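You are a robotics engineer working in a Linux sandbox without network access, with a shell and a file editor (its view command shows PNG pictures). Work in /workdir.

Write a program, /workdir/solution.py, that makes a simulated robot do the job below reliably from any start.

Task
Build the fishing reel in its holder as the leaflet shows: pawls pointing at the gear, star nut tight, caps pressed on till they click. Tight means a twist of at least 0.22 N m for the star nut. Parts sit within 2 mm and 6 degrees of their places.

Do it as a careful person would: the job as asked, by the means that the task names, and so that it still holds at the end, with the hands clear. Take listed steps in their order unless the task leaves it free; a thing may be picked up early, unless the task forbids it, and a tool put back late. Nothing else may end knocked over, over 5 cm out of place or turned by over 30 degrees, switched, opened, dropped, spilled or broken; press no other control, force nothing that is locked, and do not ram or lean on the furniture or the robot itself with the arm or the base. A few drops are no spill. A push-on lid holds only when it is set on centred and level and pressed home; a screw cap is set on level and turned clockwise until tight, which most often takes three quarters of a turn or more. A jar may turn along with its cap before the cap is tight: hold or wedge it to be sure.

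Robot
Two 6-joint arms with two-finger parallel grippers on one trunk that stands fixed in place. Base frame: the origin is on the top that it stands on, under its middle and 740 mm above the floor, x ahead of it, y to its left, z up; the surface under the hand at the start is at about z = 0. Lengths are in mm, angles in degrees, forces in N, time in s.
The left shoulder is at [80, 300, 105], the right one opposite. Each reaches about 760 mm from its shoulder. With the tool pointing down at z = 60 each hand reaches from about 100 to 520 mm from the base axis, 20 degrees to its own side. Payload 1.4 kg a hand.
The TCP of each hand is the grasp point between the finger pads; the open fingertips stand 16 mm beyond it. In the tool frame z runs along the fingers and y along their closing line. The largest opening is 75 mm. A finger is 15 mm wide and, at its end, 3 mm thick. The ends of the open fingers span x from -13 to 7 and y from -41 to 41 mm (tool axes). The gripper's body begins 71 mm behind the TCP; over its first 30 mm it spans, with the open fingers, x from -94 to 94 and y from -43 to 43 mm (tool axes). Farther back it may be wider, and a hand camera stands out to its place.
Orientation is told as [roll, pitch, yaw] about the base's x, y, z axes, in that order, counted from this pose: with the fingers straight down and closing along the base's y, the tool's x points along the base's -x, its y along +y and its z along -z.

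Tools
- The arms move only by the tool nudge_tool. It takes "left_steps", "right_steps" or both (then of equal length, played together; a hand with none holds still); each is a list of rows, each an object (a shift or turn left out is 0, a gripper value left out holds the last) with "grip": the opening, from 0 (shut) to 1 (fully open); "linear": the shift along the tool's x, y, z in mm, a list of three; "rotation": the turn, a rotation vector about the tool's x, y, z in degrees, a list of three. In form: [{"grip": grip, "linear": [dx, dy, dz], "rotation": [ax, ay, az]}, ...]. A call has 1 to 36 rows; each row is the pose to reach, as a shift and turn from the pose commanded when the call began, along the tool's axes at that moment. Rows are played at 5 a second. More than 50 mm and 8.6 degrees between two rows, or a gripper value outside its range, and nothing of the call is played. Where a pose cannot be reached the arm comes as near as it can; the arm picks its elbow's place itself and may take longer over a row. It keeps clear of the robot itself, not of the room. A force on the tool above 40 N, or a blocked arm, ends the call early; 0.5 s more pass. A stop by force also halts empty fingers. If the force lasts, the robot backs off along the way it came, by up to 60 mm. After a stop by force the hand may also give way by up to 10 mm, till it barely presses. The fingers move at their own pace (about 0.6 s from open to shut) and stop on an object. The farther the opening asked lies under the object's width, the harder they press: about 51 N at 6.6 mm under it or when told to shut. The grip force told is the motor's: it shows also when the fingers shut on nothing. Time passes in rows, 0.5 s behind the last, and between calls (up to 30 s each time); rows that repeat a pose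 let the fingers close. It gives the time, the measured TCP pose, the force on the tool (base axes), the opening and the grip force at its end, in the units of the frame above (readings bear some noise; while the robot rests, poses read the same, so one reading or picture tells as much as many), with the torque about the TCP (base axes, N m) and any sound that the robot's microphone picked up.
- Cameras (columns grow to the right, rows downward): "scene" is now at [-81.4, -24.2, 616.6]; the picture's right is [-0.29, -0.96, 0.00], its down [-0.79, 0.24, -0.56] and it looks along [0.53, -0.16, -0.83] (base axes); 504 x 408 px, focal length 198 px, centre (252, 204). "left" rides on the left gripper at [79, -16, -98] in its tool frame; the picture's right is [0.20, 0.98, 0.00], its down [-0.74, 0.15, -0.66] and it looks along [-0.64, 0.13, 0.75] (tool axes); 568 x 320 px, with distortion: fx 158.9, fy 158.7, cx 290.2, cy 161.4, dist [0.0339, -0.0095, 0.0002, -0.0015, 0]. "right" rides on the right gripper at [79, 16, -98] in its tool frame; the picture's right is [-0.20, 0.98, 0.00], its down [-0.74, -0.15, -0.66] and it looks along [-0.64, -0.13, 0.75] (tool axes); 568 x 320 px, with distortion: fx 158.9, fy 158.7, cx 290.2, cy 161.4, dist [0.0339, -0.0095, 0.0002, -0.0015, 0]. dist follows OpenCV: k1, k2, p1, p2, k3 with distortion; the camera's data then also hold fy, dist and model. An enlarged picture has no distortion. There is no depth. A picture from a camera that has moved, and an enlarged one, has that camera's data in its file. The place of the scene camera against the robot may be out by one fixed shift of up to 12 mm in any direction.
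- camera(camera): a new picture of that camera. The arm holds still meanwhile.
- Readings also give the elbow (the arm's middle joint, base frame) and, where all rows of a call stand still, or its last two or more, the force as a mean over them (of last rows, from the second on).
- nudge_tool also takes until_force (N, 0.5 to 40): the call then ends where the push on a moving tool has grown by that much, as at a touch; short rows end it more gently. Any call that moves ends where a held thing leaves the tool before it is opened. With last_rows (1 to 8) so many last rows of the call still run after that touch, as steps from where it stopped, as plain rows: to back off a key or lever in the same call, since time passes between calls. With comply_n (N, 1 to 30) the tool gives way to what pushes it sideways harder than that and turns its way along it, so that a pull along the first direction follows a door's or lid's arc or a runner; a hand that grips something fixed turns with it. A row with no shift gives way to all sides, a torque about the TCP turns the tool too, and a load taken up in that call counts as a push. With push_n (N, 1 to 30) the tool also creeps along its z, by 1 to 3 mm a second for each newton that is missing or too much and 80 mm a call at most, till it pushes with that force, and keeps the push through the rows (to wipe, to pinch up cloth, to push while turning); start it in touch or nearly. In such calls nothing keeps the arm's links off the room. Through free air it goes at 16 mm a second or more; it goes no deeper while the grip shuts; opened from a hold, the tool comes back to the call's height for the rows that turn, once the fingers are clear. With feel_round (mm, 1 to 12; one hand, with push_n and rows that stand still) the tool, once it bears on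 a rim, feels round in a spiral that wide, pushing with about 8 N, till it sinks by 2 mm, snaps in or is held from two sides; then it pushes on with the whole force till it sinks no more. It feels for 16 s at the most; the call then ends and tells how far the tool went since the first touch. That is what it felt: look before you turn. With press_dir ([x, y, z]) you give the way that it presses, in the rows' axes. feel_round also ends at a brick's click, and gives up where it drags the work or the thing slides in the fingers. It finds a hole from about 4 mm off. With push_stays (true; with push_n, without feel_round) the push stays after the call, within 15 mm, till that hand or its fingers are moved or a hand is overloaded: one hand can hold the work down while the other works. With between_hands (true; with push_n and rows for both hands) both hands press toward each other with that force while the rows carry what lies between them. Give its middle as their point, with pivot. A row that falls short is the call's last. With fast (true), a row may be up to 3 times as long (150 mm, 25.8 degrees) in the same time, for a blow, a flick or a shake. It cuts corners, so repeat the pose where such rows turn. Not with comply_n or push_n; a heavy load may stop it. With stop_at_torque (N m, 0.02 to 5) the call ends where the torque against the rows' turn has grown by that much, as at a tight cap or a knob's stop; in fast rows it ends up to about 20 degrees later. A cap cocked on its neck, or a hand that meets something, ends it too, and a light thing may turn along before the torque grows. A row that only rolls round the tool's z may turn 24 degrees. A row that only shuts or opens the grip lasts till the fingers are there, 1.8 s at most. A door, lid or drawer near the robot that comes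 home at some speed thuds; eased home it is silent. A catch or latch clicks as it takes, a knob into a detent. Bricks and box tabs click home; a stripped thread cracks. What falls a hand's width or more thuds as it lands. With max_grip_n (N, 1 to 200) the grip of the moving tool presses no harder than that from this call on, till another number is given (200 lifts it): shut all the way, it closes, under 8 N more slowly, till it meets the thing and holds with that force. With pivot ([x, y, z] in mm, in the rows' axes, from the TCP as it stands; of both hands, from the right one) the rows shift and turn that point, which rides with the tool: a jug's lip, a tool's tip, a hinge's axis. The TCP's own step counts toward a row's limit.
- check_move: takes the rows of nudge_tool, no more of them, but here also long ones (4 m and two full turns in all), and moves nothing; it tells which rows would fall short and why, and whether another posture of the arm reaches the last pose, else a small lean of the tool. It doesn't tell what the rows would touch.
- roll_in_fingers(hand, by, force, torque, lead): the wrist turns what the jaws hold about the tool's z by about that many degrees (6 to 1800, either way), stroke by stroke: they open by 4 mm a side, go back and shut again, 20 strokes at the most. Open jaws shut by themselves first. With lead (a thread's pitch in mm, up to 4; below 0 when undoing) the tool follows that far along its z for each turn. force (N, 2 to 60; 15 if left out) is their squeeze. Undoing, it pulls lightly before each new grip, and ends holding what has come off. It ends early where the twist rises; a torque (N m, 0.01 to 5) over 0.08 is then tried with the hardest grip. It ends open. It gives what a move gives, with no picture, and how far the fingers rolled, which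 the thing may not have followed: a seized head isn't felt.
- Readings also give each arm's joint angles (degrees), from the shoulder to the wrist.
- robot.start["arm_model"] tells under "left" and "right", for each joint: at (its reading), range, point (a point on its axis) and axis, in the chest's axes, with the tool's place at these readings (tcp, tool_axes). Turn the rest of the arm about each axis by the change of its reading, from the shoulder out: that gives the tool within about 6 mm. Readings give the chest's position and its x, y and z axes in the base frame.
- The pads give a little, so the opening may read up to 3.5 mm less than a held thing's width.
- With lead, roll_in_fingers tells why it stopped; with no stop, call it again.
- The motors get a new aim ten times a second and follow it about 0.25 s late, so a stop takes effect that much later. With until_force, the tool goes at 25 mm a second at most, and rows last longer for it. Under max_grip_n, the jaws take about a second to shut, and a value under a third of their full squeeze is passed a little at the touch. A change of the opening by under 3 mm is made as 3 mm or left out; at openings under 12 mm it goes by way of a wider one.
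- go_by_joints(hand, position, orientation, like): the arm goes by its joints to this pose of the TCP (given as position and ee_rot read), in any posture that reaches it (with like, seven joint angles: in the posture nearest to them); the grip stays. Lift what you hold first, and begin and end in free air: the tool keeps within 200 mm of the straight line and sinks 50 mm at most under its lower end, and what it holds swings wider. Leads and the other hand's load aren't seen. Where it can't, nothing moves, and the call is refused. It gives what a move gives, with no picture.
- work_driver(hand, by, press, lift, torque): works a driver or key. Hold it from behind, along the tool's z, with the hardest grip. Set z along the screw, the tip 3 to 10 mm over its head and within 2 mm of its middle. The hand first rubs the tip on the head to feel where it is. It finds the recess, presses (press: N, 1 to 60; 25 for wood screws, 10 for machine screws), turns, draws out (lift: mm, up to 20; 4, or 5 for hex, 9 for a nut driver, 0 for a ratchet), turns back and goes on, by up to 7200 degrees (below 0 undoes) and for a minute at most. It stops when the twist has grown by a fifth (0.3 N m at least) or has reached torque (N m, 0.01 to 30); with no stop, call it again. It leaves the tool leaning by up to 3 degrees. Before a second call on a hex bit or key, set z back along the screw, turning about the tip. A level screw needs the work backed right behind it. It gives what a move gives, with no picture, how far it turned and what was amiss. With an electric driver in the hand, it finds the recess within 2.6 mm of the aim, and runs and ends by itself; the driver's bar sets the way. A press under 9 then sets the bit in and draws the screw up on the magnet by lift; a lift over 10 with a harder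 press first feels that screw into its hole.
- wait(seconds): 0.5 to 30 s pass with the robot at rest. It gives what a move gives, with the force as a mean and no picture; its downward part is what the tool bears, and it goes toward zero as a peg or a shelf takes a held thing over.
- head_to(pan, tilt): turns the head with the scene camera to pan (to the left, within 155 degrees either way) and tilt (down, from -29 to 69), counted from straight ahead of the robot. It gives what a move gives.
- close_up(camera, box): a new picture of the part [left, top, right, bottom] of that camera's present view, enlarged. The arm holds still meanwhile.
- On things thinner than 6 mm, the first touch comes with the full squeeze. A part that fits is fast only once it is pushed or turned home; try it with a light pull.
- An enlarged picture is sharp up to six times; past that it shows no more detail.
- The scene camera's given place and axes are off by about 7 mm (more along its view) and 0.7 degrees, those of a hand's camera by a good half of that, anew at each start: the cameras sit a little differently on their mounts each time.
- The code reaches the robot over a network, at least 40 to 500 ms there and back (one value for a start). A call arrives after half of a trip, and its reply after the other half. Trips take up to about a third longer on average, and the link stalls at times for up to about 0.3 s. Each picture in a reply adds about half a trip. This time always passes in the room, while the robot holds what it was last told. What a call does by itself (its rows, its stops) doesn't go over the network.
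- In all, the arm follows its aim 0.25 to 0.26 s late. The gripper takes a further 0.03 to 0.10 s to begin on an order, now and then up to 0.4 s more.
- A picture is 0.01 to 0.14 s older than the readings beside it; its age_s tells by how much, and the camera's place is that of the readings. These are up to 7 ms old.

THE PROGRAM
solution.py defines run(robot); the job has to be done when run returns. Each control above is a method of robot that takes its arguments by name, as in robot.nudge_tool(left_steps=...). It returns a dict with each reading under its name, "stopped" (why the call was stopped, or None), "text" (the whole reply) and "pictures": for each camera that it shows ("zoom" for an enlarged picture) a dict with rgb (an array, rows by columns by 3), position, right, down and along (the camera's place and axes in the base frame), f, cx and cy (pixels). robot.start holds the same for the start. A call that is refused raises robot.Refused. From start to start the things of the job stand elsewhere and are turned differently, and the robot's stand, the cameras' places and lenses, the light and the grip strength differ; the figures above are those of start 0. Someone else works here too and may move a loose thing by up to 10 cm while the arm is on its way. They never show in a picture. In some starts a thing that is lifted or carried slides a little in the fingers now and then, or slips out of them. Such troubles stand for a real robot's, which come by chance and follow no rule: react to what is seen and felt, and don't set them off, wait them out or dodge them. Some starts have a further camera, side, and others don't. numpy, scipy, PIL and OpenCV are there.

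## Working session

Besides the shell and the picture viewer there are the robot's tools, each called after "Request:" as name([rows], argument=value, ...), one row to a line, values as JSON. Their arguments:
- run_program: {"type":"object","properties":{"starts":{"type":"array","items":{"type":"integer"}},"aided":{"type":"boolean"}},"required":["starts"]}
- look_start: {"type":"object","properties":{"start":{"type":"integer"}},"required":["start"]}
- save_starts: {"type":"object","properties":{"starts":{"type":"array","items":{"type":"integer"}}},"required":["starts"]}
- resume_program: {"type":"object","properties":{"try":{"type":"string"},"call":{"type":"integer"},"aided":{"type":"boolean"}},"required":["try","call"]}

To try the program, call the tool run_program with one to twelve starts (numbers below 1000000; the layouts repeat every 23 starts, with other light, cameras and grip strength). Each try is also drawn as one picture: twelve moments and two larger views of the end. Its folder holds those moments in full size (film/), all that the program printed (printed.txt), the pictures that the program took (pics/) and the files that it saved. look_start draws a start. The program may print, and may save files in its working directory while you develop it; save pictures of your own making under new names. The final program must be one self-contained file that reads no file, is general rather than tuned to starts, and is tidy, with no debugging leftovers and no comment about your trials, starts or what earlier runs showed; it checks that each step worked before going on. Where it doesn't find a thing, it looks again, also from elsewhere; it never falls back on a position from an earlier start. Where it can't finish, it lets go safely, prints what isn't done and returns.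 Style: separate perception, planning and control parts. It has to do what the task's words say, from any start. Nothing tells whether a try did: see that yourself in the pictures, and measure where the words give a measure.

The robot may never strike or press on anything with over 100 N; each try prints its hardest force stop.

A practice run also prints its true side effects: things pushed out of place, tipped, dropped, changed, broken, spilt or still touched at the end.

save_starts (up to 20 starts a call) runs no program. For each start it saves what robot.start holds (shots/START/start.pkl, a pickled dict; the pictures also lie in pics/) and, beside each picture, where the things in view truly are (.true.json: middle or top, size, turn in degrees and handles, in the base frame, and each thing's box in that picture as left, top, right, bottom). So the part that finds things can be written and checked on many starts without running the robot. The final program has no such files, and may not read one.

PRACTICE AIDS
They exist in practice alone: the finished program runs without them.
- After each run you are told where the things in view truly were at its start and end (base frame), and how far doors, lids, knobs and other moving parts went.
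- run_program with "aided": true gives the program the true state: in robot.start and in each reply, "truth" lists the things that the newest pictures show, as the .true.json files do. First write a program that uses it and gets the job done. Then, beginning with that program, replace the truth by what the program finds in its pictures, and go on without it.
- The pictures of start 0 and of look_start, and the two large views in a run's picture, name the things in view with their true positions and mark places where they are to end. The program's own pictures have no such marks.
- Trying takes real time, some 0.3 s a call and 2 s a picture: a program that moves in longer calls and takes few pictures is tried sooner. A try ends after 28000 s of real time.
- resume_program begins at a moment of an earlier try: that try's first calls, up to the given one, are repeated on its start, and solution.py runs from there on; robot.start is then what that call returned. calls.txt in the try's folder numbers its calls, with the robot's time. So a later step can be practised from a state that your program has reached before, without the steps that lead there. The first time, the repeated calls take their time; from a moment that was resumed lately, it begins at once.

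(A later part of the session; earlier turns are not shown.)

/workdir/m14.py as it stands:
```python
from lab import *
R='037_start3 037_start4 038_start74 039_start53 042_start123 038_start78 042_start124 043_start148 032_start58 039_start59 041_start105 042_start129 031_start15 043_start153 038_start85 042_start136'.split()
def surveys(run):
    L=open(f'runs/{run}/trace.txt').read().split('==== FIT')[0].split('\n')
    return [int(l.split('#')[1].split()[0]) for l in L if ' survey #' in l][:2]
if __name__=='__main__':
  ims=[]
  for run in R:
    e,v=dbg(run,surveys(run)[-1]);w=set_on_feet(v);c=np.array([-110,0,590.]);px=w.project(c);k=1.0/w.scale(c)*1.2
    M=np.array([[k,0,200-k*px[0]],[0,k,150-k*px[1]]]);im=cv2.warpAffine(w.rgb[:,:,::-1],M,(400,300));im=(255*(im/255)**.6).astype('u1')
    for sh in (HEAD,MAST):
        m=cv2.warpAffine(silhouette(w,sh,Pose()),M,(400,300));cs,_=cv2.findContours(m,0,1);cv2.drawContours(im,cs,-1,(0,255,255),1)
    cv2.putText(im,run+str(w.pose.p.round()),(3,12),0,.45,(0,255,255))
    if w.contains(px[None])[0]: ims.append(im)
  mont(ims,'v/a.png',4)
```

```bash
cd /workdir && cat src/45_hand_eye.py src/42_scene.py
```

```text
# ======================================================================================================
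# Perception: where a hand truly is, and what its camera sees
# ======================================================================================================

JOINT_ERRORS = np.array([0.35, 0.35, 0.4, 2.8, 1.8, 1.6])
ERROR_DRIFT = np.array([0.04, 0.06, 0.06, 0.3, 0.2, 0.2, 0.8, 0.8, 1.0])
STRAY = np.array([0.4, 0.4, 0.4, 0.7, 0.5, 0.5, 5.0, 5.0, 5.0])
GOOD_FIT = 0.4


class Posture:
    """An arm's joint readings, and a running estimate of how far the true joints and the true tool are off them.

    The tool's position is read rightly where the arm starts; its orientation isn't.
    """

    def __init__(self, side, start):
        self.linkage = Linkage(side)
        self.read = self.gap = None
        self.shunned = []
        self.note(start)
        effect = np.vstack([np.eye(6), -self.linkage.twist(self.read, self.linkage.tool(self.read).p)[:3]]) * JOINT_ERRORS
        self.errors, self.covariance = np.zeros(9), effect @ effect.T + np.diag((1.5 * ERROR_DRIFT) ** 2)

    def note(self, reply):
        side = self.linkage.side
        roll, pitch, yaw = reply[side + "_ee_rot"]
        read = self.linkage.solve(Pose(reply[side + "_position"], rot_z(yaw) @ rot_y(pitch) @ rot_x(roll) @ TOOL_DOWN))[0]
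        if self.read is not None:
            change = np.abs(read - self.read).max()
            self.covariance = self.covariance + np.diag(ERROR_DRIFT ** 2) * min(change / 60 + 0.02 * (change > 0.1), 1.0)
        self.read, self.gap = read, float(reply[side + "_finger_gap"])

    @property
    def tool(self):
        return self.tool_at(self.read)

    def tool_at(self, read):
        return self.linkage.tool(read + self.errors[:6]).shifted(self.errors[6:])

    def nearest_joints(self, tool):
        """The readings that bring the tool nearest to a pose, and how much room they have to the arm's limits."""
        joints, short = self.linkage.solve(tool.shifted(-self.errors[6:]))
        joints = joints - self.errors[:6]
        room = min((joints - LOWEST_JOINTS).min(), (HIGHEST_JOINTS - joints).min(), joints[2] - FOREARM_BEND, min(-2 * short, 1.5 - short))
        return np.clip(joints, LOWEST_JOINTS + 1, HIGHEST_JOINTS - 1), room

    def shun(self, *readings):
        """Notes joint readings that the arm didn't get to or past."""
        self.shunned += [self.linkage.tool(read) for read in readings]

    def effect_at(self, point):
        return np.hstack([self.linkage.twist(self.read + self.errors[:6], point), np.eye(6)[:, :3]])

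    def unsure_at(self, point):
        effect = self.effect_at(point)[:2]
        return math.sqrt(np.linalg.eigvalsh(effect @ self.covariance @ effect.T)[-1])

    def felt(self, point, height):
        """Takes in that a point of the hand touches something at a known height."""
        effect = self.effect_at(point)[2]
        gain = self.covariance @ effect / (effect @ self.covariance @ effect + 0.3 ** 2)
        self.errors = self.errors + gain * (height - point[2])
        self.covariance = self.covariance - np.outer(gain, effect @ self.covariance)

    def blockers(self):
        """The arm, for views of other cameras."""
        return [(Shape(self.linkage.links(self.read + self.errors[:6])), Pose()), (hand_shape(round(self.gap)), self.tool),
                (camera_shape(self.linkage.sign), self.tool)]


class HandEye:
    """A hand's camera. Its views are told in the tool's frame."""

    def __init__(self, robot, posture):
        self.posture = posture
        self.camera = Camera(robot, posture.linkage.side)
        self.mount = posture.tool.inverse() @ self.camera.told

    def view(self, points, zoom):
        """A view of some points of the base frame, or None if they are out of sight."""
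        pictures = self.camera.take(self.posture.tool @ self.mount, points, zoom)
        if not pictures:
            return None
        return View.stitched(pictures, self.mount, [(hand_shape(round(self.posture.gap, 1)), Pose())])

    def calibrate(self):
        """Finds the camera's true place on the hand from the fingertips in its picture; tells if it could."""
        hand = hand_shape(round(self.posture.gap, 1))
        view = self.view(self.posture.tool([(x, y, z) for x, z in ((0, 25), (0, -25)) for y in (-55, 55)]), 3.0)
        view.blockers = []
        doubt = Doubt(spread(8, 0.4), about=self.mount.p)
        poses = [Pose(depth * self.mount.axis) for depth in range(-20, 21, 4)]
        coarse = view.shrunk(0.5)
        fits = [refine([coarse], hand, pose, Pose(), doubt)
                for pose in slide_search(coarse, hand, poses, 15, keep=5, in_plane=False)]
        if not fits:
            return False
        fit = refine([view], hand, max(fits, key=lambda fit: fit.score).pose, Pose(), doubt, widths=(2, 1.2, 1), spacing=3)
        if fit.score > 0.4:
            self.mount = fit.pose.inverse() @ self.mount
        return fit.score > 0.4

    def follow(self, view, thing, others=(), least=0.3, play=None, yaw_play=3.0, finest=8.0, astray=False, shape=None):
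        """Finds a known thing in a view, by its own shape or another, and returns its pose in the tool's frame or None.

        This corrects both the thing's place and the idea of where the hand is, which may have gone astray.
        """
        shape, posture = shape or thing.kind.shape, self.posture
        covariance = posture.covariance + astray * np.diag(STRAY ** 2)
        world = view.moved(posture.tool)
        middle, general, in_depth = sight_errors(world, shape, thing.pose, others)
        about, effect = thing.pose.inverse()(middle), posture.effect_at(middle)
        play = max(thing.unsure, 1.0) if play is None else play
        own = spread((play, play, 0.01), (0.01, 0.01, 40.0 if shape.marks and thing.turned else yaw_play))
        total = effect @ covariance @ effect.T + own + general
        reach = np.clip(2 + 3 * math.sqrt(np.linalg.eigvalsh(total[:3, :3])[-1]), 4, 30 if astray else 45)
        total += in_depth
        turns = np.arange(-2 * yaw_play, 2 * yaw_play + 1, 6.0) if thing.kind.period and yaw_play > 5 else [0.0]
        ray, depths = unit(middle - world.pose.p), np.arange(-15, 16, 5.0) if astray else [0.0]
        poses = [thing.pose.turned(rot_z(turn)).shifted(depth * ray) for turn in turns for depth in depths]
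        fit = locate(world, shape, poses, reach, Doubt(total, about), others, thing.pose, finest, thing.turned, not astray)
        off = np.concatenate([fit.pose(about) - middle, rotation_vector(fit.pose.R @ thing.pose.R.T)])
        pull = np.linalg.solve(total, off)
        if fit.score < least or fit.count < 15 or off @ pull > 80 * fit.score ** 2:
            return None
        if reach > 10 and thing.kind not in LARGE_KINDS and painted_share(world, thing.kind, fit.pose) < 0.5:
            return None
        seen_at = posture.tool.inverse() @ fit.pose
        gain = covariance @ effect.T @ np.linalg.inv(total)
        posture.errors = posture.errors - gain @ off
        posture.covariance = covariance - gain @ (total - np.linalg.inv(fit.information)) @ gain.T
        moved = own @ pull
        thing.pose = thing.pose.turned(rot_z(moved[5]), middle).shifted(flat(moved))
        thing.unsure = min(thing.unsure, max(2.0, posture.unsure_at(thing.middle)))
        thing.turned &= shape is not thing.kind.shape
        return seen_at

    def insist(self, view, thing, others, least=0.3, **options):
        """Follows a thing; before a poor fit is taken, a good one is looked for farther off."""
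        for bar, astray in ((GOOD_FIT, False), (GOOD_FIT, True), (least, False)):
            if seen_at := self.follow(view, thing, others, bar, astray=astray, **options):
                return seen_at
        return None

    def look_round(self, scene, point, reach):
        """Brings the scene up to date around a point: finds the known things again, and notes new ones."""
        zoom = float(np.clip(norm(self.posture.tool(self.mount.p) - point) / reach, 2.5, 4.5))
        view = self.view([point + share * reach * way for way in round_directions(12) for share in (0.1, 0.6, 1)], zoom)
        if view is None:
            return []
        self.clear_cells(scene, view, point, reach)
        world = view.moved(self.posture.tool)
        seen = [thing for thing in scene.near(point, reach) if thing.kind is not LEAFLET and thing.state != FITTED
                and len(world.outline(*thing.placed)[0]) > 6]
        poses = {}
        for thing in sorted(seen, key=lambda thing: (thing.kind not in LARGE_KINDS, -thing.merit)):
            others = [other.placed for other in scene.near(thing.pose.p, 120, [thing]) if other.unsure < 3]
            if thing.kind in (HOLDER, PLATE) and norm(flat(thing.pose.p - point)) < 40 and not scene.one(PLATE, FITTED):
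                thing.pose = right_way_round(world, thing.kind, thing.pose, others)
            if thing.kind in LARGE_KINDS or thing.merit >= SURE:
                poses[thing] = self.follow(view, thing, others, 0.35 if thing.kind in LARGE_KINDS else 0.5,
                                           yaw_play=85.0 if thing.kind is PAWL else 3.0, finest=4.0)
        confirmed = [thing for thing in poses if poses[thing]]
        finder = Finder(view.moved(self.posture.tool))
        finder.explain(FEET, Pose(), 8)
        for thing in scene.near(point, reach + 200):
            if thing.kind is REST and any(washer not in confirmed for washer in scene.resting_washers):
                continue
            if thing in confirmed:
                finder.explain(thing.kind.shape, self.posture.tool @ poses[thing], 2)
            elif thing.state != LOOSE and thing.kind is not REST or thing.kind in LARGE_KINDS and thing not in seen:
                finder.explain(*thing.placed, 8)
        scene.drop_absent(finder, confirmed)
        for kind in LARGE_KINDS:
            if scene.one(kind) in [None] + [thing for thing in seen if thing not in confirmed and thing.state == LOOSE]:
                sighting = finder.large(kind, point, reach)
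                if sighting and sighting.merit > 0.3:
                    confirmed.append(self.take_in(scene, sighting))
                    finder.explain(kind.shape, sighting.pose)
        for sighting in finder.small(scene.small_kinds, lambda place: norm(flat(place - point)) < reach + 20):
            confirmed.append(self.take_in(scene, sighting))
        scene.map_clutter()
        scene.note_specks(finder, 0.5)
        return confirmed

    def look_on_top(self, scene, base, kind):
        """Notes a part of a kind that lies on a large thing, or on what is built on that."""
        view = self.view(base.middle + 95 * round_directions(12), 3.0)
        pile = [base] + [thing for thing in scene.near(base.pose.p, 90) if thing.state == FITTED]
        if view and self.insist(view, base, [thing.placed for thing in pile[1:]], 0.25, play=base.unsure):
            world, others = view.moved(self.posture.tool), [thing.placed for thing in pile]
            found = [find_on_top(world, kind, thing, others) for thing in pile if thing.kind in SHELVES]
            best = max(filter(None, found), key=lambda sighting: sighting.merit, default=None)
            if best and best.merit >= SURE:
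                self.take_in(scene, best)

    def take_in(self, scene, sighting):
        return scene.take_in(sighting, math.hypot(2.0, self.posture.unsure_at(sighting.pose.p)), True)

    def clear_cells(self, scene, view, point, reach):
        colours = Finder(view.moved(self.posture.tool)).from_above(CELLS)
        near = np.hypot(*(CELLS - point)[..., :2].transpose(2, 0, 1)) < reach + 50
        scene.bare |= ndimage.binary_erosion(colours == TABLE, iterations=2) & near & scene.on_table

    def seated(self, kind, place, rise, others):
        """Fits a thing that sits on a pin, at its place or somewhere above it."""
        shape, heights = kind.shape, np.arange(-2, rise + 1, 2.0)
        view = self.view([place.p + z * UP for z in (0, shape.height + rise)], 4.5 if shape.radius < 30 else 2.0)
        if view is None:
            return Fit(place, 0.0, 0.0)
        view = view.moved(self.posture.tool).around(np.concatenate([place.raised(z)(shape.corners) for z in (-2, rise)]), 5, 5.0)
        doubt = Doubt(spread((0.6, 0.6, 2), (1, 1, 8)))
        turns = {NUT: (0, -15, 15, 30), PAWL: range(0, 360, 20)}.get(kind, (0,))
        poses = [place.raised(z).turned(rot_z(turn)) for z in heights for turn in turns]
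        fits = [refine([view], shape, pose, pose, doubt, others, (4.0, 2.0, 1.2), 4.0) for pose in poses]
        best = max(fits, key=lambda fit: fit.score * math.sqrt(fit.count))
        if best.score < 0.5:
            best.score *= painted_share(view, kind, best.pose)
        return best

    def held(self, view, kind, expected, shift, turn, others):
        """Fits a thing between the fingers. Its doubt is told along the hand's way, the closing line and its own axis."""
        way = unit(np.cross([0, 1, 0], expected.axis))
        axes = np.array([way, np.cross(expected.axis, way), expected.axis]).T
        about, own = expected.inverse()([0, 0, 10]), spread(shift, turn, axes)
        total = own + sight_errors(view, kind.shape, expected, others)[2]
        fit = locate(view, kind.shape, [expected], 2 + 2 * max(shift), Doubt(total, about), others, expected, 8.0)
        off = np.concatenate([fit.pose(about) - expected(about), rotation_vector(fit.pose.R @ expected.R.T)])
        moved = own @ np.linalg.solve(total, off)
        return Fit(expected.turned(rotation(moved[3:]), expected(about)).shifted(moved[:3]), fit.score, fit.count)

# ======================================================================================================
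# Perception: what is known of the table
# ======================================================================================================

LOOSE, HELD, FITTED, STANDING = "loose", "held", "fitted", "standing"
CELL = 10.0
CELLS = np.dstack(np.meshgrid(np.arange(-400, 1150, CELL), np.arange(-1150, 1150, CELL), [0.0]))
CLUTTER_HEIGHT = 115.0
SURE = 0.4


class Thing:
    """A thing with its pose, how far off that may be, whether it may have been turned, and how well each kind suits it."""

    def __init__(self, kind, pose, merits=None, unsure=5.0):
        self.kind, self.pose, self.merits, self.unsure = kind, pose, merits or {kind.upright: 1.0}, unsure
        self.turned = True
        self.state = STANDING if kind in (LEAFLET, HOLDER, REST) else LOOSE

    @property
    def merit(self):
        return self.merits[self.kind.upright]

    @property
    def placed(self):
        return self.kind.shape, self.pose

    @property
    def middle(self):
        return self.pose.p + self.pose.axis * min(self.kind.shape.height / 2, 20.0)

    def doubt(self):
        self.merits[self.kind.upright] = min(self.merit, SURE - 0.05)


class Scene:
    """The things on the table, specks that weren't recognised, and the cells that show bare table or something unknown.

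    Parts of a kind that was lost from sight may have fallen over.
    """

    def __init__(self):
        self.things, self.specks, self.lost = [], [], set()
        self.bare = np.zeros(CELLS.shape[:2], bool)
        self.foreign = np.zeros(CELLS.shape[:2], bool)
        self.searched = np.zeros(CELLS.shape[:2], bool)
        self.on_table = np.zeros(CELLS.shape[:2], bool)
        self.clutter = np.zeros((0, 3))

    @property
    def small_kinds(self):
        return SMALL_KINDS + tuple(kind for kind in FALLEN_KINDS if kind.upright in self.lost) + (REST,) * (WASHER in self.lost)

    @property
    def resting_washers(self):
        return [washer for washer in self.loose(WASHER) if washer.pose.p[2] > REST_TOP / 2]

    def all_of(self, kind, state=None):
        found = [thing for thing in self.things if thing.kind.upright is kind.upright and state in (None, thing.state)]
        return sorted(found, key=lambda thing: -thing.merit)

    def one(self, kind, state=None):
        return next(iter(self.all_of(kind, state)), None)

    def loose(self, kind):
        return [thing for thing in self.all_of(kind) if thing.state in (LOOSE, STANDING)]

    def might_be(self, kind):
        """The small loose things that may have been taken for something else than a kind, the likeliest first."""
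        found = [thing for thing in self.things if thing.state == LOOSE and thing.kind not in LARGE_KINDS
                 and (thing.merit < 0.5 or thing.merits.get(kind, 0.0) > 0.5 * thing.merit)]
        return sorted(found, key=lambda thing: thing.merit - thing.merits.get(kind, 0.0))

    def near(self, point, reach, but=()):
        return [thing for thing in self.things if thing.state != HELD and thing not in but
                and norm(flat(thing.pose.p - point)) < reach + thing.kind.shape.radius]

    def neighbours(self, thing):
        """The shapes, with their poses, that may hide a part of a thing."""
        return [other.placed for other in self.near(thing.pose.p, 100, [thing]) if other.kind is not LEAFLET]

    def take_in(self, sighting, unsure, trusted):
        """Notes a sighting. A trusted one replaces what was thought to be there; else the better one stays."""
        kind, place = sighting.kind, sighting.pose.p
        thing = Thing(kind, Pose(flat(place) + sighting.height * UP, rot_z(sighting.pose.yaw)), sighting.merits, unsure)

        def is_rival(other):
            if other.kind is kind and kind in (LEAFLET, *LARGE_KINDS):
                return True
            if other.kind in (LEAFLET, HOLDER) or {kind, other.kind} == {REST, WASHER} and other not in self.resting_washers:
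                return False
            return ((other.kind in LARGE_KINDS) == (kind in LARGE_KINDS) and kind is not LEAFLET
                    and norm(flat(other.pose.p - place)) < 0.7 * (other.kind.shape.radius + kind.shape.radius) + unsure)

        rivals = [other for other in self.things if other.state in (LOOSE, STANDING) and is_rival(other)]
        if trusted:
            thing.merits[kind.upright] = max([thing.merit] + [other.merit for other in rivals if other.kind is kind])
        found = [thing]
        if kind is REST_WITH_WASHER:
            found = [Thing(part, thing.pose.raised(z), {part: thing.merit}, unsure) for part, z in ((REST, 0), (WASHER, REST_TOP))]
        if trusted or all(other.merit < thing.merit for other in rivals):
            self.things = [other for other in self.things if other not in rivals] + found
        return found[-1]

    def drop_absent(self, finder, but=()):
        """Forgets loose things whose place a view shows as bare table."""
        for thing in [thing for thing in self.things if (thing.state == LOOSE or thing.kind is REST) and thing not in but]:
            ring = thing.pose.raised(min(thing.kind.shape.height, 16.0))(0.7 * thing.kind.shape.radius * round_directions(12))
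            points = np.concatenate([ring, thing.pose(thing.kind.shape.corners[::7])])
            if np.mean(finder.from_above(points) == TABLE) > 0.95:
                self.things.remove(thing)

    def survey(self, view):
        """Takes in a view of the scene camera."""
        finder = Finder(set_on_feet(view))
        finder.colours[other_green(view, finder.colours == TABLE)] = GREEN
        finder.explain(FEET, Pose(), 4)
        self.drop_absent(finder)
        colours = finder.from_above(CELLS)
        self.bare |= colours == TABLE
        self.map_table()
        sighting = finder.leaflet(CELLS[::2, ::2][self.by_table(CELLS[::2, ::2]) & (colours != TABLE)[::2, ::2]])
        if sighting and sighting.merit > SURE:
            self.take_in(sighting, 4.0, sighting.merit > 0.75)
        for kind in (LEAFLET, *LARGE_KINDS):
            known = self.one(kind)
            if kind is not LEAFLET and (not known or known.state == LOOSE or known.state == STANDING and known.merit < 0.6):
                sighting = finder.large(kind, (300, 0), 750, self.by_table)
                if sighting and sighting.merit > 0.25:
                    self.take_in(sighting, 4.0, False)
            if self.one(kind):
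                finder.explain(*self.one(kind).placed, 6)
        for thing in self.things:
            if thing.state == FITTED:
                finder.explain(*thing.placed, 6)
        for sighting in finder.small(self.small_kinds, within_reach):
            self.take_in(sighting, 4.0, False)
        self.searched |= ndimage.binary_erosion(colours == TABLE, np.ones((3, 3)))
        self.foreign |= (colours != UNSEEN) & (finder.view.sample(finder.explained, finder.view.project(CELLS)) == 0)
        self.map_clutter()
        self.note_specks(finder, 0.2)

    def note_specks(self, finder, hidden):
        """Notes where a view shows something small on the table that wasn't recognised."""
        for speck in (finder.view.on_plane(middle, 4) for middle, _ in finder.blobs(hidden)):
            if within_reach(speck) and (self.on_table & ~self.unknown)[cell_of(speck)] and self.off_things(speck[None])[0] > 6:
                self.specks.append(speck)

    def off_things(self, points):
        """How far some points are from all known things."""
        shapes = [(FEET, Pose())] + [thing.placed for thing in self.things if thing.state != HELD]
        gaps = [shape.distances(pose.inverse()(points.reshape(-1, 3))) for shape, pose in shapes]
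        return np.min(gaps, 0).reshape(points.shape[:-1])

    def least_searched(self, likeliest):
        """The place with the most table around it where a part may have been missed, rather near some point; or None."""
        open_cells = self.on_table & ~self.searched & within_reach(CELLS) & (self.off_things(CELLS) > 15)
        weights = np.where(self.unknown, 0.05, 1.0) * open_cells
        density = cv2.GaussianBlur(weights, (0, 0), 60 / CELL) * open_cells
        ranks = density * (density > 0.002) * np.exp(-np.linalg.norm(CELLS - likeliest, axis=2) / 100)
        return CELLS.reshape(-1, 3)[ranks.argmax()] if ranks.any() else None

    def map_table(self):
        """The table spans the large bare areas that were seen."""
        labels, _ = ndimage.label(ndimage.binary_opening(self.bare, iterations=2))
        table, areas = np.zeros(self.bare.shape, np.uint8), np.bincount(labels.ravel(), labels.ravel() > 0)
        main = (areas > 0.1 * areas.max())[labels]
        if main.any():
            cv2.fillConvexPoly(table, cv2.convexHull(np.argwhere(main)[:, ::-1].astype(np.int32)), 1)
        self.on_table = ndimage.binary_erosion(table, iterations=2)

    def by_table(self, points):
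        """Which points are within reach, and on the table or next to what was seen of it."""
        return within_reach(points) & ndimage.binary_dilation(self.on_table, iterations=20)[cell_of(points)]

    def map_clutter(self):
        """Unknown things count as boxes that stand on the cells where no table was seen, also where they may hide its rim."""
        self.map_table()
        beyond = ndimage.binary_dilation(self.on_table, iterations=27) & (CELLS[..., 0] > 160)
        unknown = self.foreign & ~self.bare & (self.on_table | beyond) & within_reach(CELLS) & (self.off_things(CELLS) > 25)
        self.unknown = unknown = ndimage.binary_opening(unknown, np.ones((4, 4)))
        self.things = [thing for thing in self.things if thing.merit > 0.5 or thing.state != LOOSE or thing.kind in LARGE_KINDS
                       or ndimage.binary_erosion(~unknown & self.on_table, iterations=1)[cell_of(thing.pose.p)]]
        rim = CELLS[ndimage.binary_dilation(unknown, iterations=2) & ~ndimage.binary_dilation(unknown)]
        self.clutter = np.concatenate([CELLS[ndimage.binary_dilation(unknown)] + CLUTTER_HEIGHT * UP]
                                      + [rim + z * UP for z in np.linspace(5, CLUTTER_HEIGHT, 8)])


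def cell_of(points):
    index = np.round((np.asarray(points)[..., :2] - CELLS[0, 0, :2]) / CELL).astype(int)
    index = np.clip(index, 0, np.array(CELLS.shape[1::-1]) - 1)
    return index[..., 1], index[..., 0]


def within_reach(point):
    x, y = point[..., 0], point[..., 1]
    return (np.hypot(x - 60, np.abs(y) - 300) < 880) & (x > 0.6 * np.abs(y) - 400)
```

```bash
cd /workdir && ps aux | grep python | head; cat m16.py; cat src/70_job.py
```

```text
agent     9289  0.0  0.0   4320  2628 ?        S    08:13   0:00 grep python
from m14 import *
seen={}
for d in sorted(glob.glob('runs/0[2-9][0-9]_start*/dbg/0001.pkl')):
    run=d.split('/')[1];s=int(run.split('start')[1].split('_')[0]);e=pickle.load(open(d,'rb'))
    if e['tag']=='survey' and 'qs' in e and len(surveys(run))==2: seen[s]=run
part=int(sys.argv[1]);Finder.small=lambda *a:[]
last={s%23:s for s in sorted(seen) if seen[s] not in R}
for s in [s for s in sorted(seen,key=lambda s:(s%23,s)) if seen[s] in R or s in last.values()][part::2]:
    if len(sys.argv)>2 and seen[s] not in R: continue
    run=seen[s];b=Builder(FakeRobot(s%23));o=[];sc=b.scene
    for n in surveys(run):
        e,v=dbg(run,n)
        for a in b.arms: a.posture.read=e['qs'][a.side]
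        v.blockers=[(MAST,Pose())]+[x for a in b.arms for x in a.posture.blockers()]+[(HEAD,Pose())]*int(v.pose.p[2]>800)
        sc.survey(v);l=sc.one(LEAFLET);D=ndimage.distance_transform_cdt(~sc.on_table,'taxicab')
        o.append('%.2f %4d %4d %4d d%d'%(l.merit,*l.pose.p[:2],l.pose.yaw,D[cell_of(l.pose.p)]) if l else None)
    for k in LARGE_KINDS:
        h=sc.one(k);o.append('%.2f %4d %4d d%d'%(h.merit,*h.pose.p[:2],D[cell_of(h.pose.p)]) if h else None)
    print('%2d %3d'%(s%23,s),'F' if v.pose.p[2]>800 else 'h',*o,sep=' | ',flush=True)

# ======================================================================================================
# Control: the steps of the job
# ======================================================================================================

WORST_PLAN = 9.0
TABLE_DROP = 8.0
LIGHT_PUSH, FIRM_PUSH = 3.0, 27.0
SLIDING = (0.7, 0.3, 4.0), (0.7, 6.0, 4.0)
SEEKING = (0, 0), (0, 0), (1.3, 0), (-1.3, 0), (0, 1.3), (0, -1.3), (2.6, 0), (-2.6, 0)
FREE_TWIST, TIGHT_TWIST = 0.14, 0.42


class Stuck(Exception):
    """The job can't go on."""


class Bench:
    """The robot at the table: looking, travelling, taking things up and setting them down."""

    def __init__(self, robot):
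        self.robot = robot
        self.scene = Scene()
        self.arms = left, right = [Arm(robot, side) for side in SIDES]
        left.partner, right.partner = right, left
        self.overhead = Camera(robot, "scene")
        self.has_head = "head pan, tilt" in robot.start
        self.last_places, self.vain_searches, self.vain_looks = {}, [], []
        self.taken_from = None

    def room(self, arm, but=()):
        """The room that an arm has once the other is parked."""
        other = arm.partner.linkage
        return Room(self.scene, arm, other.bulk(other.station(*PARKED)), but)

    def go(self, arm, joints, opening=None):
        """Parks the other arm, and takes an arm to joint readings."""
        if not arm.partner.parked:
            self.park(arm.partner)
        self.travel(arm, joints, opening)

    def park(self, arm, station=PARKED):
        self.travel(arm, arm.linkage.station(*station), may_retreat=not arm.load)

    def travel(self, arm, joints, opening=None, may_retreat=False):
        """Takes an arm to joint readings by a free way. Where there is none, it may first go back as it came."""
        room = Room(self.scene, arm, arm.partner.linkage.bulk(arm.partner.posture.read))
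        load = (arm.load.kind.shape, arm.grasp.part) if arm.load else None
        if opening is not None and (opening < arm.gap or room.around_hand(arm.tool, opening) > 2):
            arm.open(opening)
        path = room.route(joints, arm.gap, load)
        if path is not None:
            arm.travel(path, 30.0 if load else 42.0)
            if opening is not None:
                arm.open(opening)
        elif may_retreat:
            arm.follow(arm.way_back)
            self.travel(arm, joints, opening)
        else:
            arm.posture.shun(joints)
            raise Trouble("no free way for the arm")

    def start(self):
        """Looks over the table with the arms as they stand and with the arms drawn aside."""
        calibrated = [arm.eye.calibrate() for arm in self.arms]
        self.survey()
        for arm, done in zip(self.arms, calibrated):
            if done:
                arm.eye.look_round(self.scene, flat(arm.tool.p) * [0.9, 0.7, 0], 250.0)
            arm.travel(way_out(Room(self.scene, arm, arm.partner.linkage.bulk(arm.partner.posture.read))))
            arm.aim_known = False
            done = done or arm.eye.calibrate()
            arm.travel([arm.linkage.station(*PARKED)])
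            if not (done or arm.eye.calibrate()):
                raise Stuck("the fingertips don't show in the hand's camera")
        self.survey()

    def find_holder(self):
        for _ in range(4):
            with contextlib.suppress(*SETBACKS):
                self.search(HOLDER)
                return self.confirm(self.handiest_arm(self.scene.one(HOLDER)), self.scene.one(HOLDER))
        raise Stuck("the holder doesn't show")

    def handiest_arm(self, thing):
        """The nearer arm, unless only the other one can take a thing."""
        def can_take(arm):
            return thing.kind in HOLDS and first_grasp(self.room(arm), thing) is not None

        arms = sorted(self.arms, key=lambda arm: arm.linkage.reach_to(thing.pose.p))
        return next(filter(can_take, arms), arms[0])

    def survey(self):
        cells = CELLS[::3, ::3].reshape(-1, 3)
        cells = cells[within_reach(cells)]
        blockers = [(MAST, Pose())] + [blocker for arm in self.arms for blocker in arm.posture.blockers()]
        for pan in (-30, 30) if self.has_head else (0,):
            if self.has_head:
                self.robot.head_to(pan=pan, tilt=57)
                pose = camera_pose(self.robot.camera(camera="scene")["pictures"]["scene"])
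                pictures = self.overhead.take(pose, cells[cells[:, 1] * np.sign(pan) > -200], 4.5)
            else:
                pictures = self.overhead.take(self.overhead.told, cells, 6.0)
            head = [] if self.has_head else [(HEAD, Pose())]
            self.scene.survey(View.stitched(pictures, camera_pose(pictures[0]), blockers + head))

    def inspect(self, arm, point, reach=70.0):
        """Goes to look at a place from near by, but not from where a look was in vain; returns the things seen there."""
        def staleness(eye):
            return sum(math.exp(-(norm(eye - old) / 60) ** 2) for old in self.vain_looks) / 2

        joints = viewpoint(self.room(arm), point, reach, staleness)
        if joints is None:
            raise Trouble("no place to look from")
        self.go(arm, joints, 50.0)
        return arm.eye.look_round(self.scene, flat(point), reach)

    def search(self, kind):
        """Looks for a loose thing of a kind till one is known for sure; after all looks the likeliest has to do."""
        for _ in self.looks(kind):
            if any(thing.merit >= SURE for thing in self.scene.loose(kind)):
                return
            self.vain_looks += [arm.tool(arm.eye.mount.p) for arm in self.arms if not arm.parked]
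        self.vain_searches.append(kind)
        if not self.scene.loose(kind) or self.vain_searches.count(kind) > 2:
            raise Stuck(f"no {kind.name} is to be seen")
        self.scene.loose(kind)[0].merits[kind] = SURE

    def looks(self, kind):
        """Looks where a kind was last, at what might be it, and all over the table; pauses after each look."""
        scene, last, visited = self.scene, self.last_places.pop(kind, None), []
        likeliest = last if last is not None else flat(scene.one(HOLDER).pose.p) if scene.one(HOLDER) else np.zeros(3)
        scene.specks = []

        def second_looks():
            specks = sorted(scene.specks, key=lambda speck: norm(speck - likeliest))
            for thing, point in [(thing, thing.middle) for thing in scene.might_be(kind)] + [(None, speck) for speck in specks]:
                if all(norm(flat(point - place)) > 30 for place in visited):
                    visited.append(point)
                    if thing:
                        thing.doubt()
                    yield self.glance(point, 70.0)

        if last is not None:
            self.glance(last)
        yield
        for _ in range(2):
            for reach in () if last is None else (110.0, 110.0):
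                yield self.glance(last, reach)
            yield from second_looks()
            scene.searched[:] = False
            for station in (PARKED, ASIDE):
                for arm in self.arms:
                    with contextlib.suppress(Trouble):
                        self.park(arm, station)
                yield self.survey()
            yield from second_looks()
            if kind in scene.lost and kind not in LARGE_KINDS:
                yield self.look_on_top(kind)
            while (point := scene.least_searched(likeliest)) is not None:
                scene.searched |= np.linalg.norm(CELLS - point, axis=2) < 130
                yield self.glance(point)
                yield from second_looks()
            visited.clear()

    def look_on_top(self, kind):
        """Looks from two sides whether a part has fallen onto one of the large things."""
        bases = [thing for thing in self.scene.things if thing.kind in SHELVES and thing.state != FITTED]
        for base, side in itertools.product(bases, (-45, 45)):
            arm = min(self.arms, key=lambda arm: arm.linkage.reach_to(base.pose.p))
            point = base.pose.p + side * heading(arm.linkage.direction_to(base.pose.p) + 90) + 60 * UP
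            joints = steep_viewpoint(self.room(arm), point)
            if joints is not None:
                self.go(arm, joints, FULL_OPENING)
                arm.eye.look_on_top(self.scene, base, kind)

    def glance(self, point, reach=170.0):
        for arm in sorted(self.arms, key=lambda arm: abs(arm.linkage.reach_to(point) - 350)):
            with contextlib.suppress(*SETBACKS):
                return self.inspect(arm, point, reach)

    def confirm(self, arm, thing):
        """Goes to look at a thing from near by, and returns it as it is found there."""
        reach = 70.0 + thing.kind.shape.radius / 2
        looker = arm if viewpoint(self.room(arm), thing.middle, reach) is not None else arm.partner
        try:
            seen = self.inspect(looker, thing.middle, reach)
        except Trouble:
            thing.merits[thing.kind.upright] *= 0.9
            raise
        if looker is not arm:
            self.park(looker)
        seen = [other for other in self.scene.loose(thing.kind) if other in seen and other.merit >= SURE]
        if not seen:
            self.forget(thing)
            raise Trouble(f"the {thing.kind.name} isn't where it was")
        thing = min(seen, key=lambda other: norm(other.pose.p - thing.pose.p))
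        if thing.kind.upright in self.scene.lost and len(lies_of(thing.kind)) > 1:
            self.tell_lie(arm, thing)
        if thing.kind in HOLDS:
            arm.open(HOLDS[thing.kind][0].width + 12)
        return thing

    def tell_lie(self, arm, thing):
        """Looks from right above whether a thing stands upright, or how it lies."""
        joints = steep_viewpoint(self.room(arm), thing.middle)
        if joints is not None:
            self.go(arm, joints, 60.0)
            if view := arm.eye.view(thing.middle + (thing.kind.shape.radius + 8) * round_directions(8), 5.0):
                kind, fit = best_lie(view.moved(arm.tool), thing, self.scene.neighbours(thing))
                if fit.score > 0.25:
                    thing.kind, thing.pose = kind, Pose(flat(fit.pose.p) + thing.pose.p[2] * UP, rot_z(fit.pose.yaw))

    def sight(self, arm, thing, zoom=4.0, **options):
        """Finds a known thing again from where the hand is."""
        view = arm.eye.view(thing.middle + min(thing.kind.shape.radius + 6, 60) * round_directions(8), zoom)
        others = self.scene.neighbours(thing) + ([arm.load.placed] if arm.load else [])
        return view and arm.eye.insist(view, thing, others, **options)

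    def hidden(self, arm, thing):
        """The share of a thing that its neighbours hide from a hand's camera."""
        others = [other.placed for other in self.scene.near(thing.pose.p, 100, [thing])]
        return hidden_share(*thing.placed, arm.tool(arm.eye.mount.p), others)

    def pick(self, arm, thing, grasp):
        """Takes a thing up and finds how it sits in the fingers."""
        hold, shape = grasp.hold, thing.kind.shape
        zoom = 4.5 if shape.radius < 30 else 2.5
        above, target = hold.clearance(thing.kind), thing.pose @ grasp.part.inverse()
        near = min(above, 40.0) - 6

        def failure(reason):
            arm.posture.shun(arm.posture.nearest_joints(target)[0])
            return Trouble(f"the {thing.kind.name} {reason}")

        self.go(arm, arm.posture.nearest_joints(target.raised(above))[0], grasp.opening)
        for height, lower, play in ((above, near, 3.0), (near, 4.0, 1.0)):
            if not self.sight(arm, thing, zoom, play=play) and (height == above or self.hidden(arm, thing) < 0.5):
                raise failure("isn't where it was")
            target = thing.pose @ grasp.part.inverse()
            if not arm.settle(target.raised(height), within=grasp.spare / 2, tries=2):
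                raise failure("can't be reached this way")
            arm.slide(target.raised(lower))
        touched = hold.floor is not None and arm.touch_down(target.raised(hold.floor - hold.height))
        if touched:
            arm.posture.felt(lowest_point(hand_shape(round(arm.gap)), arm.tool), thing.pose.p[2] + hold.floor)
        if not touched or hold.height > hold.floor:
            arm.settle(target, within=1.0, tries=2)
        else:
            arm.relax()
        if not arm.close(hold):
            arm.open(grasp.opening)
            arm.slide(arm.tool.raised(above))
            raise failure("isn't between the fingers")
        part = arm.tool.inverse() @ thing.pose
        part = part.turned(turn_onto(part.axis, part.axis * [1, 0, 1]), part((0, 0, hold.height + 4)))
        grasp.part = part.shifted([0, -part((0, 0, hold.height + 4))[1], 0])
        arm.load, arm.grasp, thing.state, self.taken_from = thing, grasp, HELD, thing.pose.p
        arm.slide(arm.tool.raised(12))
        self.check_load(arm, (1.5, 0.4, 0.4 if touched else 0.9), (0.7, 0.7, 5))

    def check_load(self, arm, shift=(0.3, 0.15, 0.15), turn=(0.3, 0.3, 1.0), view=None):
        """Looks how the load sits in the fingers now."""
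        kind, grasp = arm.load.kind, arm.grasp
        view = view or self.grip_view(arm)
        others = [(other.kind.shape, arm.tool.inverse() @ other.pose) for other in self.scene.near(arm.tool.p, 50)]
        fit, slid = (arm.eye.held(view, kind, grasp.part, *doubt, others) for doubt in ((shift, turn), SLIDING))
< truncated lines 290-497 >
...ns) for one in (arm, arm.partner)):
                    break
        self.forget(thing)
        raise Trouble(f"the {seat.kind.name} can't be brought to its place")

    def prepare(self, arm, thing, seat, leans):
        """Takes one step toward having a thing stand so that it can be fitted; tells whether there was such a step."""
        goal = self.seat_pose(seat).p
        if thing.kind is not seat.kind:
            return self.stand_up(arm, thing, goal)
        return self.make_handy(arm, thing, goal, lambda pose: self.best_plan(Thing(seat.kind, pose), seat, leans))

    def sight_seat(self, arm, seat):
        """Looks at the load, the holder and the thing that carries the seat."""
        holder, base = self.scene.one(HOLDER), self.scene.one(seat.base)
        near = arm.eye.view(arm.tool([(0, 0, FINGERTIP)]), 4.0 if seat.kind.shape.radius < 30 else 2.0)
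        views = (arm.eye.view([holder.middle - ahead * unit(flat(arm.tool.R[:, 0]))], 1.8) for ahead in (0, 60, 120))
        wide = next(filter(None, views), None)
        if wide is None:
            raise Trouble("the holder is out of sight")
        if arm.load:
            self.check_load(arm, view=near)
            for view in (near, wide):
                view.blockers.append((arm.load.kind.shape, arm.grasp.part))
        built = self.built(seat)
        seated = [self.fitted[seat]] if seat in self.fitted and not arm.load else []
        found = arm.eye.insist(wide, holder, [thing.placed for thing in seated + built], 0.25, play=holder.unsure / 2, yaw_play=0.5)
        holder.unsure = 0.4
        if base is not holder:
            for thing in [thing for thing in built if thing is base or thing.kind is SPOOL and thing.turned]:
                others = [other.placed for other in seated + built if other is not thing]
                found = arm.eye.follow(wide, thing, others, 0.2, 0.7, 2.0) or found
            pile = {thing: base.pose.inverse() @ thing.pose for thing in self.built(seat) if thing.pose.p[2] >= base.pose.p[2]}
            whole = Shape(Placed(thing.kind.shape, pose) for thing, pose in pile.items())
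            found = arm.eye.follow(near, base, [thing.placed for thing in seated], 0.2, 0.7, 1.0, shape=whole) or found
            for thing in pile.keys() - {base}:
                thing.pose = base.pose @ pile[thing]
        if not found:
            raise Trouble(f"the {base.kind.name} doesn't show")

    def insert(self, arm, seat):
        """Brings the load over its seat, lines it up by sight and lowers it."""
        kind, over = arm.load.kind, self.approach(seat)
        setting = settings_of(self.room(arm), kind, arm.grasp, self.seat_pose(seat), over, seat.drop, slack=1.0)
        if setting is None:
            raise Trouble(f"the {kind.name} has to be taken anew")

        def tool(height):
            return (self.seat_pose(seat) @ Pose(R=rot_z(setting.turn))).raised(height) @ arm.grasp.part.inverse()

        def line_up(pose, **options):
            if not arm.settle(pose, arm.grasp.part.p, **options):
                raise Trouble(f"the {kind.name} can't be lined up")

        def sinks(depth, trial):
            arm.slide(tool(max(seat.rise - depth, setting.short - 1)).shifted(trial), 3.0, free=False)
            return seat.rise - self.height_over(arm, seat) > 0.7 * depth - 1.4

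        self.go(arm, arm.posture.nearest_joints(tool(over + 15))[0])
        if over > seat.rise + 1:
            self.sight_seat(arm, seat)
            line_up(tool(over + 8), within=2.5, tries=1)
            arm.slide(tool(seat.rise + 12), 15.0)
        arm.clicks = 0
        for attempt, (ahead, aside) in enumerate(SEEKING):
            for height in (7, 2.5) if attempt == 0 else (2.5,):
                self.sight_seat(arm, seat)
                arm.slide(tool(seat.rise + height))
            self.sight_seat(arm, seat)
            trial = flat(arm.tool.R @ [ahead, aside, 0])
            line_up(tool(seat.rise + 2).shifted(trial))
            if all(sinks(depth, trial) for depth in (7, 12) if depth == 7 or depth <= seat.rise - setting.short + 1):
                break
            arm.slide(tool(seat.rise + 4), free=False)
        else:
            raise Trouble(f"the {kind.name} won't go on")
        self.fitted[seat] = arm.load
        if kind is NUT:
            return arm.press(arm.tool.raised(-10), 5.0)
        lowered = arm.lower(tool(setting.short))
        if seat.firm:
            arm.press(tool(setting.short), FIRM_PUSH, 0.0 if setting.short else 8.0)
        elif not setting.short or not lowered and self.height_over(arm, seat) > seat.drop + 3:
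            arm.press(tool(setting.short), LIGHT_PUSH if self.height_over(arm, seat) < 3 else FIRM_PUSH / 2)
        arm.relax()
        thing = arm.load
        self.let_go(arm, FITTED, self.seat_pose(seat).p[2] + max(seat.rise, kind.shape.height + setting.short))
        thing.pose, thing.unsure = self.seat_pose(seat) @ Pose(R=rot_z(setting.turn)), 1.0

    def see_home(self, arm, seat):
        """Looks whether a part sits on its seat, and presses it down while it doesn't."""
        thing = self.fitted[seat]
        for tries_left in (2, 1, 0):
            off = self.measure(arm, seat)
            home = off.p[2] < 4.5 and arm.clicks if seat.kind in CLICKING else off.p[2] < (1.3 if seat.firm else 2.5)
            straight = seat.kind is not PAWL or abs(off.yaw) < 3
            if home and straight or not tries_left:
                break
            if home:
                self.straighten(arm, seat, off.yaw)
            else:
                self.press_home(arm, seat, thing)
        if not home and (off.p[2] > 3.5 or seat.kind in CLICKING):
            raise Stuck(f"the {seat.kind.name} doesn't go home")
        if not straight and abs(off.yaw) > 7:
            raise Trouble("the pawl doesn't point at the gear")
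        thing.pose = Pose(self.seat_pose(seat).p, thing.pose.R)

    def straighten(self, arm, seat, turned):
        """Grips a pawl on its pin and turns it back."""
        pawl = self.fitted[seat]
        pawl.pose = Pose(self.seat_pose(seat).p + 1.5 * UP, pawl.pose.R)
        plan = plan_move(self.room(arm, [pawl]), pawl, self.seat_pose(seat).raised(1.5), 0, 0)
        if plan:
            grasp = plan[1]
            tool = pawl.pose @ grasp.part.inverse()
            self.go(arm, arm.posture.nearest_joints(tool.raised(14))[0], grasp.opening)
            self.sight_seat(arm, seat)
            tool = Pose(self.seat_pose(seat).p + 1.5 * UP, pawl.pose.R) @ grasp.part.inverse()
            for height in (8, 0):
                arm.settle(tool.raised(height), within=0.6)
            arm.close(grasp.hold)
            arm.slide(arm.tool.turned(rot_z(-turned), self.seat_pose(seat).p), free=False)
            arm.open(grasp.opening)
            arm.slide(arm.tool.raised(14))

    def press_home(self, arm, seat, thing):
        """Presses on a part from above with the fingertips."""
        place = Pose(self.seat_pose(seat).p, thing.pose.R)
        clear = max(seat.rise - seat.kind.shape.height, seat.drop, thing.pose.p[2] - place.p[2]) + 8
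        tool = plan_press(self.room(arm, [thing]), seat.kind, place, clear)
        if tool is None:
            raise Stuck(f"the {seat.kind.name} can't be pressed home")
        self.go(arm, arm.posture.nearest_joints(tool.raised(clear))[0], PRESSING_GAPS[seat.kind])
        self.sight_seat(arm, seat)
        arm.settle(tool.raised(clear - 4), within=0.8)
        arm.lower(tool)
        arm.press(tool, FIRM_PUSH if seat.firm else FIRM_PUSH / 2, 8.0)
        arm.relax()
        arm.slide(tool.raised(clear), 12.0)

    def measure(self, arm, seat):
        """Looks how a part sits, from elsewhere if need be; returns its pose in its seat's frame."""
        thing = self.fitted[seat]
        place = Pose(self.seat_pose(seat).p, thing.pose.R)
        others = [other.placed for other in self.scene.things if other.state == FITTED and other is not thing]

        def hidden(eye):
            return hidden_share(thing.kind.shape, place, eye, others)

        for distance in (None, 70.0, 120.0):
            joints = distance and viewpoint(self.room(arm), thing.middle, distance, hidden)
            if joints is not None:
                self.go(arm, joints, 50.0)
            if distance or hidden(arm.tool(arm.eye.mount.p)) < 0.5:
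                self.sight_seat(arm, seat)
                fit = arm.eye.seated(thing.kind, Pose(self.seat_pose(seat).p, place.R), seat.rise + 2, others)
                if fit.score > GOOD_FIT:
                    thing.pose = Pose(flat(self.seat_pose(seat).p) + fit.pose.p[2] * UP, rot_z(fit.pose.yaw))
                    return self.seat_pose(seat).inverse() @ fit.pose
        self.forget(self.fitted.pop(seat))
        raise Trouble(f"the {seat.kind.name} isn't on its seat")

    def height_over(self, arm, seat):
        return arm.load.pose.p[2] - self.seat_pose(seat).p[2]

    def screw_on(self, arm, seat):
        """Turns the nut stroke by stroke, till it is tight in two grips."""
        nut = self.fitted[seat]
        for _ in range(40):
            if not arm.load:
                arm = self.fitter = max(self.arms, key=lambda one: spanner_grasp(self.room(one), nut)[0] + 40 * (one is arm))
                self.grip_nut(arm, seat, nut)
            self.tight_grips = self.tight_grips + 1 if self.stroke(arm, seat) else 0
            arm.relax()
            nut.pose, nut.state = Pose(flat(self.seat_pose(seat).p) + nut.pose.p[2] * UP, rot_z(nut.pose.yaw)), FITTED
            arm.load = None
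            arm.open(62)
            if self.tight_grips == 2:
                self.scene.one(SPOOL).turned = True
                arm.slide(arm.tool.raised(35), 12.0)
                if self.measure(arm, seat).p[2] > 2.5:
                    raise Stuck("the star nut jams on the thread")
                return
        raise Stuck("the star nut doesn't get tight")

    def stroke(self, arm, seat):
        """Turns the nut as far as the wrist allows, by short steps once it resists; tells whether it got tight."""
        axis = self.seat_pose(seat).p
        tool = Pose(flat(axis) + (arm.load.pose.p[2] - 1) * UP, rot_z(arm.load.pose.yaw)) @ arm.grasp.part.inverse()
        left, twists = free_swing(self.room(arm), tool, axis, arm.gap), [0.0, 0.0]
        arm.slide(tool, free=False, push=5.0)
        while left > 0 and min(twists[-2:]) < TIGHT_TWIST and twists[-1] < 1.5 * TIGHT_TWIST:
            snug = self.twist > FREE_TWIST
            step = min(left, 3 if snug else 24 if self.height_over(arm, seat) < 2.5 else 75)
            tool = tool.raised(arm.tool.p[2] - 0.3 - tool.p[2])
            if not arm.swing(tool, axis, -step, 5.0, **{} if snug else {"stop_at_torque": 0.3}):
                self.twist = TIGHT_TWIST
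                return False
            tool, left = tool.turned(rot_z(-step), axis), left - step
            twists.append(arm.twist)
            self.twist = max(arm.twist, 0.9 * self.twist)
        return twists[-1] >= TIGHT_TWIST

    def grip_nut(self, arm, seat, nut):
        """Swings the open hand back over the nut, and grips it across its points."""
        for _ in range(3):
            axis, yaw = nut.pose.p, nut.pose.yaw
            grasp = spanner_grasp(self.room(arm), nut)[1]
            above = (nut.pose @ grasp.part.inverse()).raised(6)
            if norm(flat(arm.tool.p - axis)) > 15:
                self.go(arm, arm.posture.nearest_joints(above.raised(30))[0], 62)
            angle = arm.posture.read[5] - arm.posture.nearest_joints(above)[0][5]
            arm.slide(above.turned(rot_z(-angle), axis), opening=62)
            arm.swing(above.turned(rot_z(-angle), axis), axis, angle)
            self.measure(arm, seat)
            nut.pose = Pose(nut.pose.p, rot_z(yaw + wrap(nut.pose.yaw - yaw, NUT.period)))
            if abs(wrap(nut.pose.yaw - yaw)) < 8 and norm(flat(arm.tool.p - axis)) < 15:
                break
        else:
            raise Trouble("the star nut can't be gripped")
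        arm.slide(nut.pose @ grasp.part.inverse(), opening=52)
        arm.settle(nut.pose @ grasp.part.inverse(), within=0.8, tries=2)
        arm.close(grasp.hold)
        part = arm.tool.inverse() @ nut.pose
        grasp.part = part.shifted([0, -part.p[1], 0])
        arm.load, arm.grasp, nut.state = nut, grasp, HELD

    def fit(self, seat):
        """Fits one part, and begins again where a step goes wrong."""
        slipped, self.vain_looks = False, []
        for arm in self.arms:
            arm.posture.shunned.clear()
        for _ in range(30):
            try:
                for arm in [arm for arm in self.arms if arm.load]:
                    self.recover(arm, seat, slipped)
                if seat not in self.fitted:
                    self.fitter = self.fetch(seat)
                    self.insert(self.fitter, seat)
                return (self.screw_on if seat.kind is NUT else self.see_home)(self.fitter, seat)
            except SETBACKS as trouble:
                print("Once more:", trouble)
                slipped = isinstance(trouble, Slip)
        raise Stuck(f"the {seat.kind.name} isn't fitted")

    def recover(self, arm, seat, slipped):
        """Frees a hand after a trouble. A part that slipped out right over its seat may be on it."""
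        thing, place = arm.load, self.seat_pose(seat)
        over_seat = thing.kind is seat.kind and norm(flat(thing.pose.p - place.p)) < 6
        if slipped or seat in self.fitted:
            arm.load = None
            if over_seat:
                height = np.clip(thing.pose.p[2] - place.p[2], 0, seat.rise)
                self.fitted[seat], thing.state, thing.pose = thing, FITTED, Pose(place.p + height * UP, rot_z(thing.pose.yaw))
            else:
                self.forget(thing)
            arm.open(arm.grasp.hold.width + 7)
        arm.slide(arm.tool.raised(max(place.p[2] + seat.rise + 12 - thing.pose.p[2], 12) if over_seat else 12), free=False)
        if arm.load:
            self.put_aside(arm)

    def finish(self):
        """Sets down what is still in a hand, right below it if nowhere else, and draws the arms aside."""
        for arm in sorted(self.arms, key=lambda arm: arm.load is None):
            for step in (self.put_aside, self.put_aside, self.put_under):
                with contextlib.suppress(Trouble, Stuck):
                    if arm.load:
                        step(arm)
            with contextlib.suppress(Trouble):
                self.park(arm)


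def run(robot):
    builder, done = Builder(robot), 0
    try:
        builder.start()
        builder.find_holder()
        for seat in STEPS:
            builder.fit(seat)
            done = max(done, SEATS.index(seat) + 1)
        print("The reel is built.")
    except (Stuck, *SETBACKS) as reason:
        print(f"Stopped: {reason}. Not done:", ", ".join(seat.kind.name for seat in SEATS[done:]))
    finally:
        builder.finish()
```

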